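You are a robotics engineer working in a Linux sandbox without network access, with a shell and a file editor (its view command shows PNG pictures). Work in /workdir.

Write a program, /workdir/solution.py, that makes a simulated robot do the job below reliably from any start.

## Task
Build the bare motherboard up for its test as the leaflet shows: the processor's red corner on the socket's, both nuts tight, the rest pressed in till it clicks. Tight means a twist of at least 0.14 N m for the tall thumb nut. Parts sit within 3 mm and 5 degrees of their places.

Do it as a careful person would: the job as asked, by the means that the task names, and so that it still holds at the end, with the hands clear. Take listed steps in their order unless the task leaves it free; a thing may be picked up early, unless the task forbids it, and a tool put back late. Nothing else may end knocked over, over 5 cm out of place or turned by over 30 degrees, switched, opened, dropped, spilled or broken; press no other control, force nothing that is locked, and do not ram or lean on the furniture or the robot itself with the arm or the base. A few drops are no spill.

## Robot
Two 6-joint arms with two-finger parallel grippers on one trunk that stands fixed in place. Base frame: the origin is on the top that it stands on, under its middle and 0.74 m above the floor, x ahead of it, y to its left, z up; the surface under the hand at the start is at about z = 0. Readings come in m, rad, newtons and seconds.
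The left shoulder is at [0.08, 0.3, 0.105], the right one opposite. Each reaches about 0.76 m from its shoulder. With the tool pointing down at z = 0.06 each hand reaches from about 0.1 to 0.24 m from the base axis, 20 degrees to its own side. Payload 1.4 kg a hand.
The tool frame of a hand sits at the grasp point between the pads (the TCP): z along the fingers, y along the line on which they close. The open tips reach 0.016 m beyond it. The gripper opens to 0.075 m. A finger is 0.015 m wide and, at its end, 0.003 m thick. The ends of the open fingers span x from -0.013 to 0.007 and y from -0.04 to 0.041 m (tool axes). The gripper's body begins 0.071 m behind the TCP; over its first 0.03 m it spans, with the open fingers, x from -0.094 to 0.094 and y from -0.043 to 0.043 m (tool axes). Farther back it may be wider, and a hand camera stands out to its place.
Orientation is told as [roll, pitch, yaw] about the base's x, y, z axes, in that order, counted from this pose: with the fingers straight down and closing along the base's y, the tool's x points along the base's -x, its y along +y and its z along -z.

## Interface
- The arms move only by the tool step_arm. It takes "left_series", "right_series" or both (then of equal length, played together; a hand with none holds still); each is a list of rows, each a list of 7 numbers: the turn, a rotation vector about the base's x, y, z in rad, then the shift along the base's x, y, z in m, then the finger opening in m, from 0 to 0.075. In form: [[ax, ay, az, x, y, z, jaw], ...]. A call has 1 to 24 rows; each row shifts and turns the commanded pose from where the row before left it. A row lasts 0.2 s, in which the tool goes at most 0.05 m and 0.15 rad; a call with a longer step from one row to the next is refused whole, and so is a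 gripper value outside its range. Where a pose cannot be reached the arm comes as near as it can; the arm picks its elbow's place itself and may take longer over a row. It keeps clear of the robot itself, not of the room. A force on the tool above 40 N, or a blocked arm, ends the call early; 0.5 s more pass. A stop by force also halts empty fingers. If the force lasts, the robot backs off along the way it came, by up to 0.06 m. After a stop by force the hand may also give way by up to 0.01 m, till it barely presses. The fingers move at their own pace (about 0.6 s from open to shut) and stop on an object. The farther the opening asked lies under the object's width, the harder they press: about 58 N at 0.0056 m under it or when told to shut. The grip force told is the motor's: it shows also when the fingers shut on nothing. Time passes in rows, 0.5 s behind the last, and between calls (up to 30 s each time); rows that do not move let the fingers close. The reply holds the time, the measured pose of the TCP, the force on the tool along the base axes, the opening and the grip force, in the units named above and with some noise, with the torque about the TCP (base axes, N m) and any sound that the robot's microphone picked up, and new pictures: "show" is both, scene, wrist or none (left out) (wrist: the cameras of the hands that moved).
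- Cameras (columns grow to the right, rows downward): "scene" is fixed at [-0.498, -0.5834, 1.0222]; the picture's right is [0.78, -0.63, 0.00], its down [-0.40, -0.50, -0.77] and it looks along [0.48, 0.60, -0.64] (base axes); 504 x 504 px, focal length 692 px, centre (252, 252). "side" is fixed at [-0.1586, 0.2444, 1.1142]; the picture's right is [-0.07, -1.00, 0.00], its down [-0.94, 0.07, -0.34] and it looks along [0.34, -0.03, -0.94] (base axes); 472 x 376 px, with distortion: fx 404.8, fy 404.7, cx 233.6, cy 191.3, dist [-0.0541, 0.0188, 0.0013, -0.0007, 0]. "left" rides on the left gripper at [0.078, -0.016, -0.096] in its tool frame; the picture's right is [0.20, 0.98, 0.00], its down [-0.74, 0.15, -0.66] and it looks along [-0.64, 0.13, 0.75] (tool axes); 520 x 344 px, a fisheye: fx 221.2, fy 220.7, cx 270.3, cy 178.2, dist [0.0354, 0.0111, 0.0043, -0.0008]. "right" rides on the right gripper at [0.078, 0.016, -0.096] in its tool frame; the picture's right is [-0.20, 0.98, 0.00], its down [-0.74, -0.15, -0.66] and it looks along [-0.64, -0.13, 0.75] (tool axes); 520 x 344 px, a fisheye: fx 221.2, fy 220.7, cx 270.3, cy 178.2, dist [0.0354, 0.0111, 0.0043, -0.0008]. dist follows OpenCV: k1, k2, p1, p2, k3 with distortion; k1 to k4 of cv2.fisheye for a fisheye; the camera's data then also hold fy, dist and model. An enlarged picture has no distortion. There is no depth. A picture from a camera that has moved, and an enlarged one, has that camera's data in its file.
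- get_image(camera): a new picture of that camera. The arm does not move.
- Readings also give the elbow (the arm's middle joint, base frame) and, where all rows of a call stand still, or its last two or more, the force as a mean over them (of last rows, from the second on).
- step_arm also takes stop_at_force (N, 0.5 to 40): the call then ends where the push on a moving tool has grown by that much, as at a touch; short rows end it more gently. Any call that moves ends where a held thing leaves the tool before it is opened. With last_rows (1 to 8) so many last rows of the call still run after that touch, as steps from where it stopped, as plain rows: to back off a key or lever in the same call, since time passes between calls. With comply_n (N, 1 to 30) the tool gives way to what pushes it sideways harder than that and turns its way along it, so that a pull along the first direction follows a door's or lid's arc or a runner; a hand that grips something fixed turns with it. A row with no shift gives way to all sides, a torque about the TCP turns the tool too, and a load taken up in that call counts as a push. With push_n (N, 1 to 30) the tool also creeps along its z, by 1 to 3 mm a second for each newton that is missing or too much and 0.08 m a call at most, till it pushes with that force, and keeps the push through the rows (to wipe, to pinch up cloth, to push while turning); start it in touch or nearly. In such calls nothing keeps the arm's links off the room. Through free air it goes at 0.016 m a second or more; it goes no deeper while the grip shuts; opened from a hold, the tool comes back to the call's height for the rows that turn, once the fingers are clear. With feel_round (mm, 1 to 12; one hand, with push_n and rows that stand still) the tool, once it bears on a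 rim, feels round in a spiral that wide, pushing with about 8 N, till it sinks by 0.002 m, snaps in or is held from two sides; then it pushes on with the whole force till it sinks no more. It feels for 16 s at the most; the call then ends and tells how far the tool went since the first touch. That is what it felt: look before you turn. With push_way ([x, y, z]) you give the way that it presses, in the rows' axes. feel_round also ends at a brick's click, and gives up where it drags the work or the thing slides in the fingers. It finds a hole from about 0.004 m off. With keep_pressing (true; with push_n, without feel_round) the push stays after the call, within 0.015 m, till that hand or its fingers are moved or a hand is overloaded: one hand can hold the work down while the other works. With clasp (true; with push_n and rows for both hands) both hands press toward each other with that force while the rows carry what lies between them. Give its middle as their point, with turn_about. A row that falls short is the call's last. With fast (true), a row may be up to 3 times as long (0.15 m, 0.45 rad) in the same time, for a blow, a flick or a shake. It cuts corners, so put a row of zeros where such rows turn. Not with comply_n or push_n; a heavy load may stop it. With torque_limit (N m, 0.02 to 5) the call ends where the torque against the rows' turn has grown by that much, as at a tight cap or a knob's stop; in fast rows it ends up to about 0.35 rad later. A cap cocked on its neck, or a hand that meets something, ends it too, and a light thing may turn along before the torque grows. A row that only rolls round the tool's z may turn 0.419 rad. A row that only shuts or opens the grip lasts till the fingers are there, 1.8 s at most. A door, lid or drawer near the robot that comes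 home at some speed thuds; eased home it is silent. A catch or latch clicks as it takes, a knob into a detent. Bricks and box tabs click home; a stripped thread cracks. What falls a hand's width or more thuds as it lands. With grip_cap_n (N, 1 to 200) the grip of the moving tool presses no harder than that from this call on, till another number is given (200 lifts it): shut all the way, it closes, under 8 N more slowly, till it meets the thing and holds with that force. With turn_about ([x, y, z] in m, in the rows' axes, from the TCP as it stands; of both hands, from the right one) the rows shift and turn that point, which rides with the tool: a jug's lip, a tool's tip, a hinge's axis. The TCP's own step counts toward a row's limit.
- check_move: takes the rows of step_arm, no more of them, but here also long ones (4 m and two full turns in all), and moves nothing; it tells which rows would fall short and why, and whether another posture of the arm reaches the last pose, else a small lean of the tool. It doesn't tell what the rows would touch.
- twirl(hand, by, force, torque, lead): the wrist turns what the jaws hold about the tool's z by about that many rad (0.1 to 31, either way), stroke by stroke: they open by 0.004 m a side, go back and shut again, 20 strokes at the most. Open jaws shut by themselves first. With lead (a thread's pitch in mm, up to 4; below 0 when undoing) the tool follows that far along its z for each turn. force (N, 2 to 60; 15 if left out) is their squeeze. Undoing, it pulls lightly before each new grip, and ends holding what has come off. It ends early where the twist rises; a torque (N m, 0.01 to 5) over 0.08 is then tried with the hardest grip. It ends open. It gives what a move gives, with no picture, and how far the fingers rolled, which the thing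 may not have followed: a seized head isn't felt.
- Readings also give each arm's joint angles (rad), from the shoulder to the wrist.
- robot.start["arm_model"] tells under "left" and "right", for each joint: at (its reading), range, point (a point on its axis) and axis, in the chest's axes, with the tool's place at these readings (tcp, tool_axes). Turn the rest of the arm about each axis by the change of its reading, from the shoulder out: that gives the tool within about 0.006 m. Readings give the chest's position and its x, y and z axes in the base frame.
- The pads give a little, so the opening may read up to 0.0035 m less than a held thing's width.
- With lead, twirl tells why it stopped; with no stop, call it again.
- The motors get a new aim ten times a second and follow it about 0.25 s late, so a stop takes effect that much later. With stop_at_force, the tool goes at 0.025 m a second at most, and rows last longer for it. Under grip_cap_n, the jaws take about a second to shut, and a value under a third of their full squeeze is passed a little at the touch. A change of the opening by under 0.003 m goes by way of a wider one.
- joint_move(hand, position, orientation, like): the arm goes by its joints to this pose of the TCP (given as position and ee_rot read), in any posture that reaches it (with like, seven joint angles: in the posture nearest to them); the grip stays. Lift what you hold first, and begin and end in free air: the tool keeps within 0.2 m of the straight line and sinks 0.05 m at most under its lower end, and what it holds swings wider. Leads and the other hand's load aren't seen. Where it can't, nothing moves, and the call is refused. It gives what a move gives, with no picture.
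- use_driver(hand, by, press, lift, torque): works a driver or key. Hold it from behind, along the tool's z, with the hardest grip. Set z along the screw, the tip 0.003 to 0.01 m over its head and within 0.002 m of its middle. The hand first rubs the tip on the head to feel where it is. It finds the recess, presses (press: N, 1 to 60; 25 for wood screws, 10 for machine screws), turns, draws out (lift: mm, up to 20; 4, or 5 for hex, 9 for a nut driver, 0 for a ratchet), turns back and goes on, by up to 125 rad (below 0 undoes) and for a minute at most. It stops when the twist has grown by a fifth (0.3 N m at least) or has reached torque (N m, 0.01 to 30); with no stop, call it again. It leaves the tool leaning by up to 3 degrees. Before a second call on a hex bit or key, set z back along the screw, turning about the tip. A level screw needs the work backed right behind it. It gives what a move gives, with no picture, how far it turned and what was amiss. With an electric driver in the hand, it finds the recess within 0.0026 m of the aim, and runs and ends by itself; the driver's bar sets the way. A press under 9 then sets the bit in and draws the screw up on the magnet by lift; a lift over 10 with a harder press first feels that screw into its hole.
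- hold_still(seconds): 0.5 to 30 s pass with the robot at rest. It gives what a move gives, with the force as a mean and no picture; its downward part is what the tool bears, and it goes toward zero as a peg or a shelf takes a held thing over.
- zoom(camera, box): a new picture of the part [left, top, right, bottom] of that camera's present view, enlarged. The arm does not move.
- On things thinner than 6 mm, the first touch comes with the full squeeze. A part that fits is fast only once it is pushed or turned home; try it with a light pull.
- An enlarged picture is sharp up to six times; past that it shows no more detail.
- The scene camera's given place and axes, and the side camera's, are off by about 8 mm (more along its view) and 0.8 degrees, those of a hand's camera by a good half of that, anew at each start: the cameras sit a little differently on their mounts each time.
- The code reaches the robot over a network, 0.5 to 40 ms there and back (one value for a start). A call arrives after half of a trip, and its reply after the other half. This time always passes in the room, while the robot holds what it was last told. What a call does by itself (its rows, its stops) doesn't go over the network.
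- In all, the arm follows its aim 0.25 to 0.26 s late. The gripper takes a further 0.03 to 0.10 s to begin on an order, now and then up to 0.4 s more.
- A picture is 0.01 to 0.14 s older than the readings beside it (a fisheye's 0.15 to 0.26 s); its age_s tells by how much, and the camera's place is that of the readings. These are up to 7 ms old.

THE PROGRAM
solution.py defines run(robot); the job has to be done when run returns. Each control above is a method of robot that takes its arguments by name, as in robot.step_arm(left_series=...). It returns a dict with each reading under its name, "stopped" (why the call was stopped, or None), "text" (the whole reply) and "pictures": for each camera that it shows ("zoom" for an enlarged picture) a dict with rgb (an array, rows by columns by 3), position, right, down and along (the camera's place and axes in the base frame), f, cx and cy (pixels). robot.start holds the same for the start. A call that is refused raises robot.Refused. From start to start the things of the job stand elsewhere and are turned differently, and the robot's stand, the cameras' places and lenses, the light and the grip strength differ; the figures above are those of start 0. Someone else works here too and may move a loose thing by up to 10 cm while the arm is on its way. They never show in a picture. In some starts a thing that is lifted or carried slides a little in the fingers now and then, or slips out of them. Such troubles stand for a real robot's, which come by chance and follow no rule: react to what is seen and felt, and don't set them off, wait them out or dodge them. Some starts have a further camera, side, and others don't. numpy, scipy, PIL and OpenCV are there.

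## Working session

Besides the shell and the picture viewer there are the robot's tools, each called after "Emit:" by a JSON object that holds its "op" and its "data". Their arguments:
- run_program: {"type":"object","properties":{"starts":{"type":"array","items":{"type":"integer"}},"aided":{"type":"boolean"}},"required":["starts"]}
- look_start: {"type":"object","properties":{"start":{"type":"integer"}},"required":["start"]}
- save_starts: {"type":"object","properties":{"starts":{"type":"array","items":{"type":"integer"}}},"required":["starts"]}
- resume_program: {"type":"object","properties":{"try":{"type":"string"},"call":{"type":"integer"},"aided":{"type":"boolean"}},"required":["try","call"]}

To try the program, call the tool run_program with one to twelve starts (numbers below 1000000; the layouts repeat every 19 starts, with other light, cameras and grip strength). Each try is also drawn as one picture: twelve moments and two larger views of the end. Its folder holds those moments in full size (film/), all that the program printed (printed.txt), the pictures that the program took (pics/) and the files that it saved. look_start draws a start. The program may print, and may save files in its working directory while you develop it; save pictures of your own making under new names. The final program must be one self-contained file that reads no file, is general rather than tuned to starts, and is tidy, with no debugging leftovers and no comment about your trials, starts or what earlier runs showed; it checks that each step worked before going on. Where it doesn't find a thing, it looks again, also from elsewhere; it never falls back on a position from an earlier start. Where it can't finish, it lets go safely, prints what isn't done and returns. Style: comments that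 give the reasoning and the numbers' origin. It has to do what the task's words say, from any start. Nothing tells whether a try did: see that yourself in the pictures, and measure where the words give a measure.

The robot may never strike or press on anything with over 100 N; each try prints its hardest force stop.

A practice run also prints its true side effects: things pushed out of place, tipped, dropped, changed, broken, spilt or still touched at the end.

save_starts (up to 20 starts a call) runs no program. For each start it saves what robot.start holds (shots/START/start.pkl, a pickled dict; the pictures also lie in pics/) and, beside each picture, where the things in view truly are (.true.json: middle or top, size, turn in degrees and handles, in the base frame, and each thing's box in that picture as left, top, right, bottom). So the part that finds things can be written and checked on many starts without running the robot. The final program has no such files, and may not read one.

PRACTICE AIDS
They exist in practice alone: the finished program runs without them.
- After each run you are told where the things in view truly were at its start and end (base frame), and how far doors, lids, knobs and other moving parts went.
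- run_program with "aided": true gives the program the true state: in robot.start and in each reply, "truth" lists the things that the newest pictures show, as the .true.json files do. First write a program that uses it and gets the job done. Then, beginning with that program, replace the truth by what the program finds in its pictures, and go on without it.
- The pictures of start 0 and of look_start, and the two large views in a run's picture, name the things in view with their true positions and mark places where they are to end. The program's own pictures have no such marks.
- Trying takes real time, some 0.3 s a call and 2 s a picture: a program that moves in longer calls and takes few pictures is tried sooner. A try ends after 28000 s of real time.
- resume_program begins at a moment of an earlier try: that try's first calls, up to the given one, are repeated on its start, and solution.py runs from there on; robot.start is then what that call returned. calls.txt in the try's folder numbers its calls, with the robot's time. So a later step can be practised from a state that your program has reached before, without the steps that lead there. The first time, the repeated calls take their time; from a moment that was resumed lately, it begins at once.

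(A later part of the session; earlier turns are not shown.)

View /tmp/m.png

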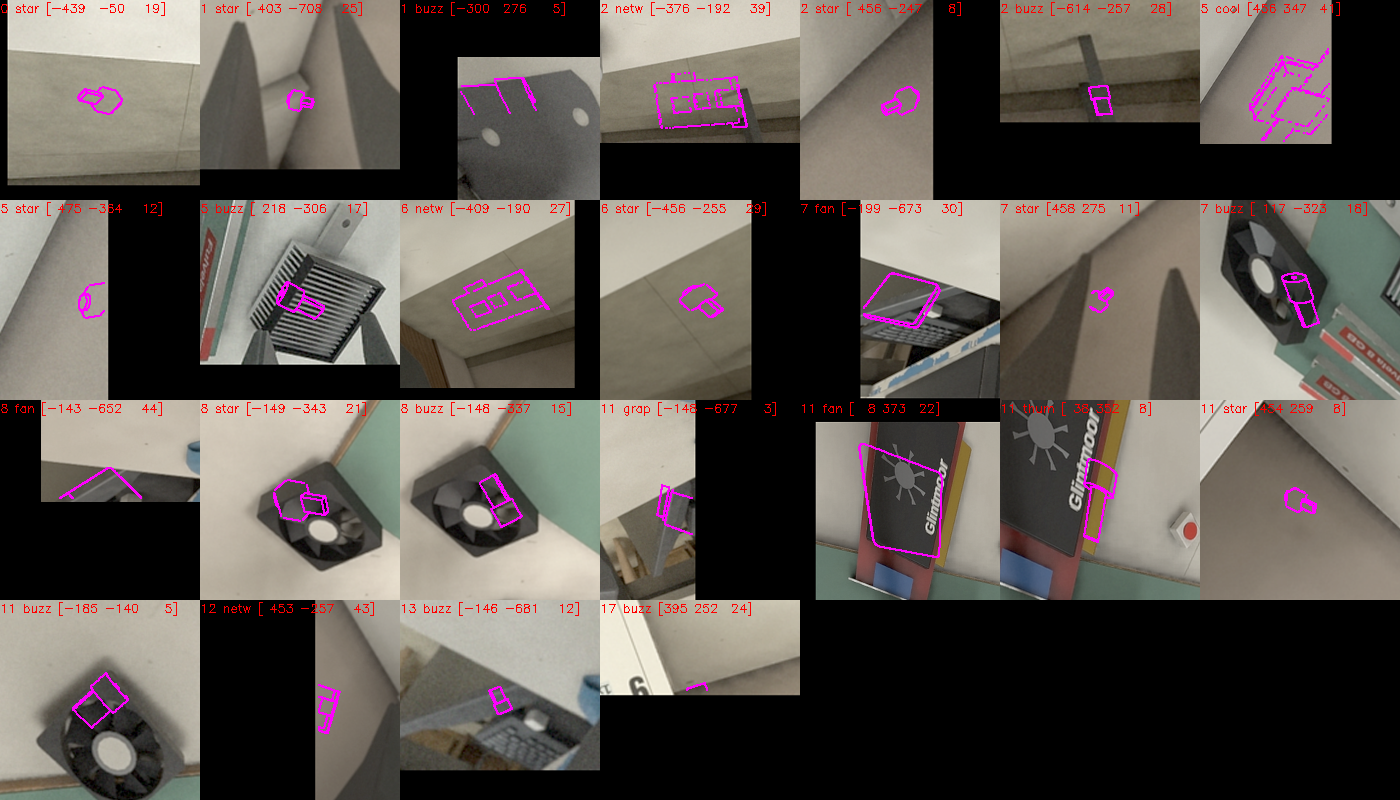

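```bash
cd /workdir; wc -l src/*.py dev/*.py; cat src/a_geometry.py src/b_kinematics.py src/c_shapes.py
```

```text
   118 src/a_geometry.py
    83 src/b_kinematics.py
   193 src/c_shapes.py
    76 src/d_station.py
    64 src/e_hand.py
   160 src/f_parts.py
    94 src/g_calibration.py
   129 src/h_edges.py
   193 src/i_search.py
   287 src/j_arm.py
   116 src/k_bench.py
   158 src/l_plan.py
    99 src/m_handle.py
    23 dev/cal_board.py
    35 dev/cal_board2.py
    41 dev/cal_finger.py
    53 dev/cal_parts.py
    15 dev/cal_station.py
    19 dev/calchk.py
    46 dev/calml.py
    96 dev/collect.py
    74 dev/collect2.py
    36 dev/collect3.py
    17 dev/colours.py
    13 dev/colours2.py
     9 dev/data.py
     4 dev/ed.py
    13 dev/evshow.py
    91 dev/exp1.py
    97 dev/exp2.py
    24 dev/exp3.py
    25 dev/fake.py
    80 dev/fit0.py
    22 dev/hand1.py
    12 dev/intr.py
    12 dev/js.py
    41 dev/kinfit.py
    44 dev/kinfit2.py
    10 dev/matz.py
    31 dev/mkviews.py
    12 dev/mont.py
    10 dev/mv.py
    65 dev/pcal.py
    20 dev/poses004.py
    24 dev/poses005.py
    69 dev/rec.py
    26 dev/rect1.py
    14 dev/rect2.py
    10 dev/rect3.py
     7 dev/rect4.py
    15 dev/replay.py
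    10 dev/rp.py
    60 dev/sfm.py
    24 dev/show_truth.py
    10 dev/t_kin.py
    30 dev/tfind.py
    11 dev/tposes.py
     5 dev/v1.py
  3175 total
import itertools
import re

import cv2
import numpy as np
from scipy.spatial.transform import Rotation

MM = 1e-3
DEG = np.pi / 180
X, Y, Z = np.eye(3)


# ---------------------------------------------------------------------------------------------
# Geometry. A pose is a 4 x 4 matrix; most functions also take stacks of them.
# ---------------------------------------------------------------------------------------------

def norm(v):
    return np.linalg.norm(v, axis=-1)


def unit(v):
    v = np.asarray(v, float)
    return v / np.maximum(norm(v), 1e-12)[..., None]


def dot(a, b):
    return np.einsum('...i,...i->...', a, b)


def wrap(angle):
    return (angle + np.pi) % (2 * np.pi) - np.pi


def rot(vector):
    """Rotation matrices of rotation vectors."""
    vector = np.array(vector, float)
    return Rotation.from_rotvec(vector.reshape(-1, 3)).as_matrix().reshape(vector.shape + (3,))


def rotvec(matrix):
    """Rotation vectors of rotation matrices or poses."""
    matrix = np.array(matrix[..., :3, :3])
    return Rotation.from_matrix(matrix.reshape(-1, 3, 3)).as_rotvec().reshape(matrix.shape[:-1])


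def pose(place=(0, 0, 0), turn=np.eye(3)):
    place, turn = np.asarray(place, float), np.asarray(turn, float)
    out = np.zeros(np.broadcast_shapes(place.shape[:-1], turn.shape[:-2]) + (4, 4))
    out[..., :3, :3], out[..., :3, 3], out[..., 3, 3] = turn, place, 1
    return out


def turned(vector):
    return pose(turn=rot(vector))


def inv(frame):
    back = np.swapaxes(frame[..., :3, :3], -1, -2)
    return pose(-np.einsum('...ij,...j->...i', back, frame[..., :3, 3]), back)


def apply(frame, points):
    """Points (n x 3, or a single one) given in a frame, in the axes that the frame is given in."""
    points = np.asarray(points)
    if points.ndim == 1:
        return frame[..., :3, :3] @ points + frame[..., :3, 3]
    return points @ np.swapaxes(frame[..., :3, :3], -1, -2) + frame[..., None, :3, 3]


def shifted(frame, by):
    return pose(frame[..., :3, 3] + by, frame[..., :3, :3])


def nudged(frame, step):
    """The pose turned about its own origin by step[:3] and shifted by step[3:], in outer axes."""
    step = np.asarray(step, float)
    return pose(frame[..., :3, 3] + step[..., 3:], rot(step[..., :3]) @ frame[..., :3, :3])


def step_between(start, end):
    """The step that nudges one pose into another: also the form of a row of step_arm."""
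    turn = rotvec(end[..., :3, :3] @ np.swapaxes(start[..., :3, :3], -1, -2))
    return np.concatenate([turn, end[..., :3, 3] - start[..., :3, 3]], axis=-1)


def gap_between(a, b):
    """Distance and angle between poses."""
    step = step_between(a, b)
    return norm(step[..., 3:]), norm(step[..., :3])


def facing(z):
    """Axes whose z points this way."""
    z = unit(z)
    x = unit(np.cross(z, np.eye(3)[np.argmin(np.abs(z), -1)]))
    return np.stack([x, np.cross(z, x), z], -1)


def around(points, reach):
    """Points that lie this far from the given ones along each axis."""
    return (np.reshape(points, (-1, 1, 3)) + reach * np.r_[np.eye(3), -np.eye(3)]).reshape(-1, 3)


def whitener(covariance):
    return np.linalg.inv(np.linalg.cholesky(covariance))


def spread(turn, shift):
    """A covariance of a pose from the spreads of its turn and of its shift."""
    return np.diag(np.r_[turn * np.ones(3), shift * np.ones(3)] ** 2)


def carried(covariance, lever=np.zeros(3), turn=np.eye(3)):
    """A pose's covariance as it is for a point at this lever from its origin, in turned axes."""
    change = np.eye(6)
    change[3:, :3] = np.cross(lever, np.eye(3))
    change = np.kron(np.eye(2), turn) @ change
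    return change @ covariance @ change.T
from a_geometry import *


# ---------------------------------------------------------------------------------------------
# Kinematics
# ---------------------------------------------------------------------------------------------

class Linkage:
    """One arm: a yaw joint, three pitch joints in an upright plane, a side swing and a roll.

    All lengths, signs and ranges are taken from the robot's own arm model. Postures are six
    angles with the same signs for both arms; zero swing means fingers in the arm's plane."""

    JOINTS = [0, 1, 3, 4, 5, 6]  # the third of the seven reported joints does not move

    def __init__(self, model, chest):
        points = np.array(model['point'])[self.JOINTS] + chest
        axes = np.array(model['axis'])[self.JOINTS]
        tool = pose(np.array(model['tcp']) + chest, np.array(model['tool_axes']).T)
        wrist = points[4] + axes[4] * dot(points[5] - points[4], axes[4])
        self.foot = np.array([*points[0, :2], points[1, 2]])
        self.reach_out = norm(points[1] - self.foot)
        self.lengths = norm(np.diff([points[1], points[2], points[3], wrist], axis=0))
        self.wrist = apply(inv(tool), wrist) * [1, 0, 1]
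        here = self.solve(tool)[0]
        self.signs = np.sign(dot(self.chain(here)[2], axes))
        self.zero = np.array(model['at'])[self.JOINTS] - self.signs * here
        ends = (np.array(model['range'])[self.JOINTS].T - self.zero) * self.signs
        self.low, self.high = ends.min(0), ends.max(0)
        # A straight elbow and a swing of a right angle are singular, so they count as ends too.
        self.low[2], self.low[4], self.high[4] = 0.25, -1.4, 1.4

    def chain(self, q):
        """Tool pose, and a point on and the direction of each joint's axis."""
        q = np.asarray(q, float)
        out = np.stack([np.cos(q[..., 0]), np.sin(q[..., 0]), 0 * q[..., 0]], -1)
        side = np.cross(Z, out)
        points = [self.foot + 0 * out, self.foot + self.reach_out * out]
        pitches = np.cumsum(q[..., 1:4], axis=-1)
        for k, length in enumerate(self.lengths):
            link = np.sin(pitches[..., k, None]) * out + np.cos(pitches[..., k, None]) * Z
            points.append(points[-1] + length * link)
        swing_axis = np.cross(side, link)
        swing, roll = q[..., 4, None], q[..., 5, None]
        z = np.cos(swing) * link - np.sin(swing) * side
        x = np.cos(roll) * swing_axis + np.sin(roll) * np.cross(z, swing_axis)
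        turn = np.stack([x, np.cross(z, x), z], -1)
        tool = pose(points[-1] - turn @ self.wrist, turn)
        axes = [Z + 0 * out, side, side, side, swing_axis, z]
        return tool, np.stack(points + [points[-1]], -2), np.stack(axes, -2)

    def tool(self, q):
        return self.chain(q)[0]

    def solve(self, tool):
        """The elbow-up posture of a tool pose, with the wrist outward, and whether there is one."""
        wrist = apply(tool, self.wrist) - self.foot
        yaw = np.arctan2(wrist[..., 1], wrist[..., 0])
        out = unit(wrist * [1, 1, 0])
        side = np.cross(Z, out)
        x, z = tool[..., :3, 0], tool[..., :3, 2]
        upper, fore, last = self.lengths
        swing_axis = unit(np.cross(side, z))
        link = np.cross(swing_axis, side)
        span = wrist - last * link - self.reach_out * out
        cosine = (dot(span, span) - upper ** 2 - fore ** 2) / (2 * upper * fore)
        elbow = np.arccos(np.clip(cosine, -1, 1))
        shoulder = (np.arctan2(dot(span, out), span[..., 2])
                    - np.arctan2(fore * np.sin(elbow), upper + fore * np.cos(elbow)))
        pitch = wrap(np.arctan2(dot(link, out), link[..., 2]) - shoulder - elbow)
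        swing = np.arctan2(-dot(z, side), dot(z, link))
        roll = np.arctan2(dot(x, np.cross(z, swing_axis)), dot(x, swing_axis))
        return np.stack([yaw, shoulder, elbow, pitch, swing, roll], -1), np.abs(cosine) < 1

    def room(self, q):
        """How far the joint nearest to its end is from it."""
        return np.minimum(q - self.low, self.high - q).min(-1)


def read_pose(reading, side):
    """The tool pose in a reply; its angles count from fingers down, closing along y."""
    turn = Rotation.from_euler('xyz', reading[side + '_ee_rot']).as_matrix()
    return pose(reading[side + '_position'], turn @ np.diag([-1.0, 1, -1]))
from b_kinematics import *
from scipy.spatial import ConvexHull


# ---------------------------------------------------------------------------------------------
# Shapes: everything is built of convex solids. Sizes are given in mm and kept in m.
# ---------------------------------------------------------------------------------------------

COLOURS = ['mat', 'table', 'black', 'white', 'metal', 'red', 'gold', 'purple', 'green', 'blue',
           'other']


class Solid:
    """The convex hull of some corners. A fillet rounds its edges; `share` of them are looked for."""

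    def __init__(self, corners, colour, fillet=0.0, share=1.0):
        self.corners = np.array(corners, float) * MM
        self.colour, self.fillet, self.share = COLOURS.index(colour), fillet * MM, share
        self.hull = ConvexHull(self.corners)
        self.planes = np.unique(self.hull.equations.round(9), axis=0)

    def edges(self):
        """Each edge's two ends and the normals of its two faces."""
        normals = self.hull.equations[:, :3]
        for face, others in enumerate(self.hull.neighbors):
            for k, other in enumerate(others):
                if face < other and normals[face] @ normals[other] < 0.9999:
                    ends = np.delete(self.hull.simplices[face], k)
                    yield self.corners[ends], normals[[face, other]]


def box(x0, x1, y0, y1, z0, z1, colour, **more):
    return [Solid(list(itertools.product((x0, x1), (y0, y1), (z0, z1))), colour, **more)]


def block(x, y, length, width, z0, z1, colour, **more):
    return box(x - length / 2, x + length / 2, y - width / 2, y + width / 2, z0, z1, colour, **more)


def prism(outline, z0, z1, colour, **more):
    return [Solid([(x, y, z) for x, y in outline for z in (z0, z1)], colour, **more)]


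def rod(x, y, diameter, z0, z1, colour, **more):
    angles = np.arange(20) * np.pi / 10
    ring = diameter / 2 * 1.008 * np.c_[np.cos(angles), np.sin(angles)]  # as large as the circle
    return prism(ring + [x, y], z0, z1, colour, **more)


def rim(x, y, length, width, wall, z0, z1, colour):
    """Four walls round an open rectangle of this outer size."""
    walls = []
    for way in (-1, 1):
        walls += block(x + way * (length - wall) / 2, y, wall, width, z0, z1, colour)
        walls += block(x, y + way * (width - wall) / 2, length - 2 * wall, wall, z0, z1, colour)
    return walls


class Shape:
    """A rigid set of solids, with points along its edges at the given spacing (mm)."""

    def __init__(self, solids, spacing=1.0):
        self.solids = solids
        self.corners = np.concatenate([s.corners for s in solids])
        self.lows = np.array([s.corners.min(0) for s in solids], np.float32)
        self.highs = np.array([s.corners.max(0) for s in solids], np.float32)
        self.middle = (self.corners.min(0) + self.corners.max(0)) / 2
        self.half = self.corners.max(0) - self.middle
        self.radius = norm(self.corners - self.middle).max()
        self.colours = np.array([s.colour for s in solids])
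        self.planes = np.tile([0, 0, 0, -1.0], (len(solids), max(len(s.planes) for s in solids), 1))
        for k, solid in enumerate(solids):
            self.planes[k, :len(solid.planes)] = solid.planes
        self.sample_edges(spacing * MM)

    def colour_at(self, points):
        """The colour of the solid that each point lies in, or -1 in the open."""
        found = np.full(len(points), -1)
        for solid, low, high in zip(self.solids, self.lows, self.highs):
            near = np.flatnonzero(((points > low) & (points < high)).all(1))
            inside = (points[near] @ solid.planes[:, :3].T + solid.planes[:, 3] < 0).all(1)
            found[near[inside]] = solid.colour
        return found

    def sample_edges(self, spacing):
        rows = []
        for k, solid in enumerate(self.solids):
            for (a, b), normals in solid.edges():
                length = norm(b - a) - 2 * solid.fillet
                count = int(solid.share * length / spacing + 0.8)
                along = solid.fillet + (np.arange(count)[:, None] + 0.5) / max(count, 1) * length
                rest = np.r_[unit(b - a), normals.ravel(), solid.fillet, k]
                rows.append(np.c_[a + along * unit(b - a), np.tile(rest, (len(along), 1))])
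        rows = np.random.default_rng(0).permutation(np.concatenate(rows))
        # An edge shows unless it is buried, or is a seam between flush solids of one colour.
        points, first, second = rows[:, :3], rows[:, 6:9], rows[:, 9:12]
        around = np.array([self.colour_at(points + 0.02 * MM * unit(a * first + b * second))
                           for a, b in ((1, 1), (1, -1), (-1, 1))])
        smooth = dot(first, second) > 0.8
        filled = (around >= 0).sum(0)
        seam = (filled == 1) & (around.max(0) == self.colours[rows[:, 13].astype(int)])
        keep = np.where(smooth, around[0] < 0, (filled < 3) & ~seam)
        rows = rows[keep]
        self.edge_points, self.edge_ways = rows[:, :3], rows[:, 3:6]
        self.edge_normals = rows[:, 6:12].reshape(-1, 2, 3)
        self.edge_fillets, self.edge_solids = rows[:, 12], rows[:, 13].astype(int)
        self.edge_rounded = smooth[keep] | (self.edge_fillets > 0)

    def cast(self, eye, rays, margin=0.0):
        """After how many of its lengths each ray from the eye (in own axes) meets the solids, grown
        by the margin, and the colour that it meets."""
        pace = (1 / (rays + 1e-12)).astype(np.float32)
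        lows, highs = np.float32(self.lows - margin - eye), np.float32(self.highs + margin - eye)
        enter, leave = np.float32(0), np.float32(np.inf)
        for k in range(3):
            a, b = lows[:, k] * pace[:, k, None], highs[:, k] * pace[:, k, None]
            enter, leave = np.maximum(enter, np.minimum(a, b)), np.minimum(leave, np.maximum(a, b))
        ray, solid = np.nonzero(enter < leave)
        depth = (margin - self.planes @ np.r_[eye, 1])[solid]
        climb = dot(self.planes[solid, :, :3], rays[ray, None]) + 1e-15
        enter = np.where(climb < 0, depth / climb, 0).max(1, initial=0)
        leave = np.where(climb > 0, depth / climb, np.inf).min(1, initial=np.inf)
        hits = np.flatnonzero(enter < leave)
        hits = hits[np.argsort(-enter[hits])]  # so that the nearest is written last
        reach, colour = np.full(len(rays), np.inf), np.full(len(rays), -1)
        reach[ray[hits]], colour[ray[hits]] = enter[hits], self.colours[solid[hits]]
        return reach, colour

    def facing_edges(self, eye):
        """The edge points that face the eye: their numbers, places and which are on an outline."""
        sight = eye - self.edge_points
        faces = (dot(self.edge_normals, sight[:, None]) > 0).sum(1)
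        index = np.flatnonzero((faces == 1) | ((faces == 2) & ~self.edge_rounded))
        corner = self.edge_normals[index].sum(1)
        graze = unit(np.cross(self.edge_ways[index], sight[index]))
        graze *= np.sign(dot(graze, corner))[:, None]
        points = self.edge_points[index] + self.edge_fillets[index, None] * (graze - corner)
        return index, points, faces[index] == 1

    def gaps(self, centres, radii, most):
        """How far balls (in own axes) are from the solids, up to `most`; negative inside."""
        gaps = np.full(len(centres), most)
        near = np.flatnonzero((np.abs(centres - self.middle) - self.half).max(1) < radii + most)
        points = centres[near].astype(np.float32)
        squares = np.float32(0)
        for k in range(3):
            out = np.maximum(self.lows[:, k] - points[:, k, None], points[:, k, None] - self.highs[:, k])
            squares = squares + np.maximum(out, 0) ** 2
        ball, solid = np.nonzero(squares < (radii[near, None] + most) ** 2)
        # The distances from a solid's bounding box and from each of its faces are all too small,
        # so the largest of them is the best.
        boxed = np.sqrt(squares[ball, solid])
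        ball, planes = near[ball], self.planes[solid]
        faced = (dot(planes[..., :3], centres[ball, None]) + planes[..., 3]).max(1, initial=-1)
        np.minimum.at(gaps, ball, np.where(faced > 0, np.maximum(boxed, faced), faced) - radii[ball])
        return gaps


def clearance(centres, radii, bodies, most=10 * MM):
    """For each set of balls, its least distance from the bodies, each a (shape, pose)."""
    radii = np.broadcast_to(radii, centres.shape[:-1])
    flat, flat_radii = centres.reshape(-1, 3), radii.ravel()
    gaps = np.full(len(flat), most)
    squares = dot(flat, flat)
    for shape, frame in bodies:
        middle = apply(frame, shape.middle)
        near = np.flatnonzero(squares - flat @ (2 * middle) + middle @ middle
                              < (shape.radius + most + flat_radii) ** 2)
        if len(near):
            local = (flat[near] - frame[:3, 3]) @ frame[:3, :3]
            gaps[near] = np.minimum(gaps[near], shape.gaps(local, flat_radii[near], most))
    return gaps.reshape(radii.shape).min(-1)


def cast(eye, rays, bodies, margin=0.0):
    """As Shape.cast, for several bodies."""
    reach, colour = np.full(len(rays), np.inf), np.full(len(rays), -1)
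    ways = unit(rays)
    for shape, frame in bodies:
        middle = apply(frame, shape.middle) - eye
        near = np.flatnonzero(middle @ middle - np.maximum(ways @ middle, 0) ** 2
                              < (shape.radius + margin) ** 2)
        for first in range(0, len(near), 4000):
            some = near[first:first + 4000]
            met, paint = shape.cast(apply(inv(frame), eye), rays[some] @ frame[:3, :3], margin)
            colour[some] = np.where(met < reach[some], paint, colour[some])
            reach[some] = np.minimum(met, reach[some])
    return reach, colour


def hidden(points, eye, bodies, margin=-0.04 * MM):
    """Which points the bodies, grown by the margin, hide from the eye."""
    return cast(eye, points - eye, bodies, margin)[0] < 1
```

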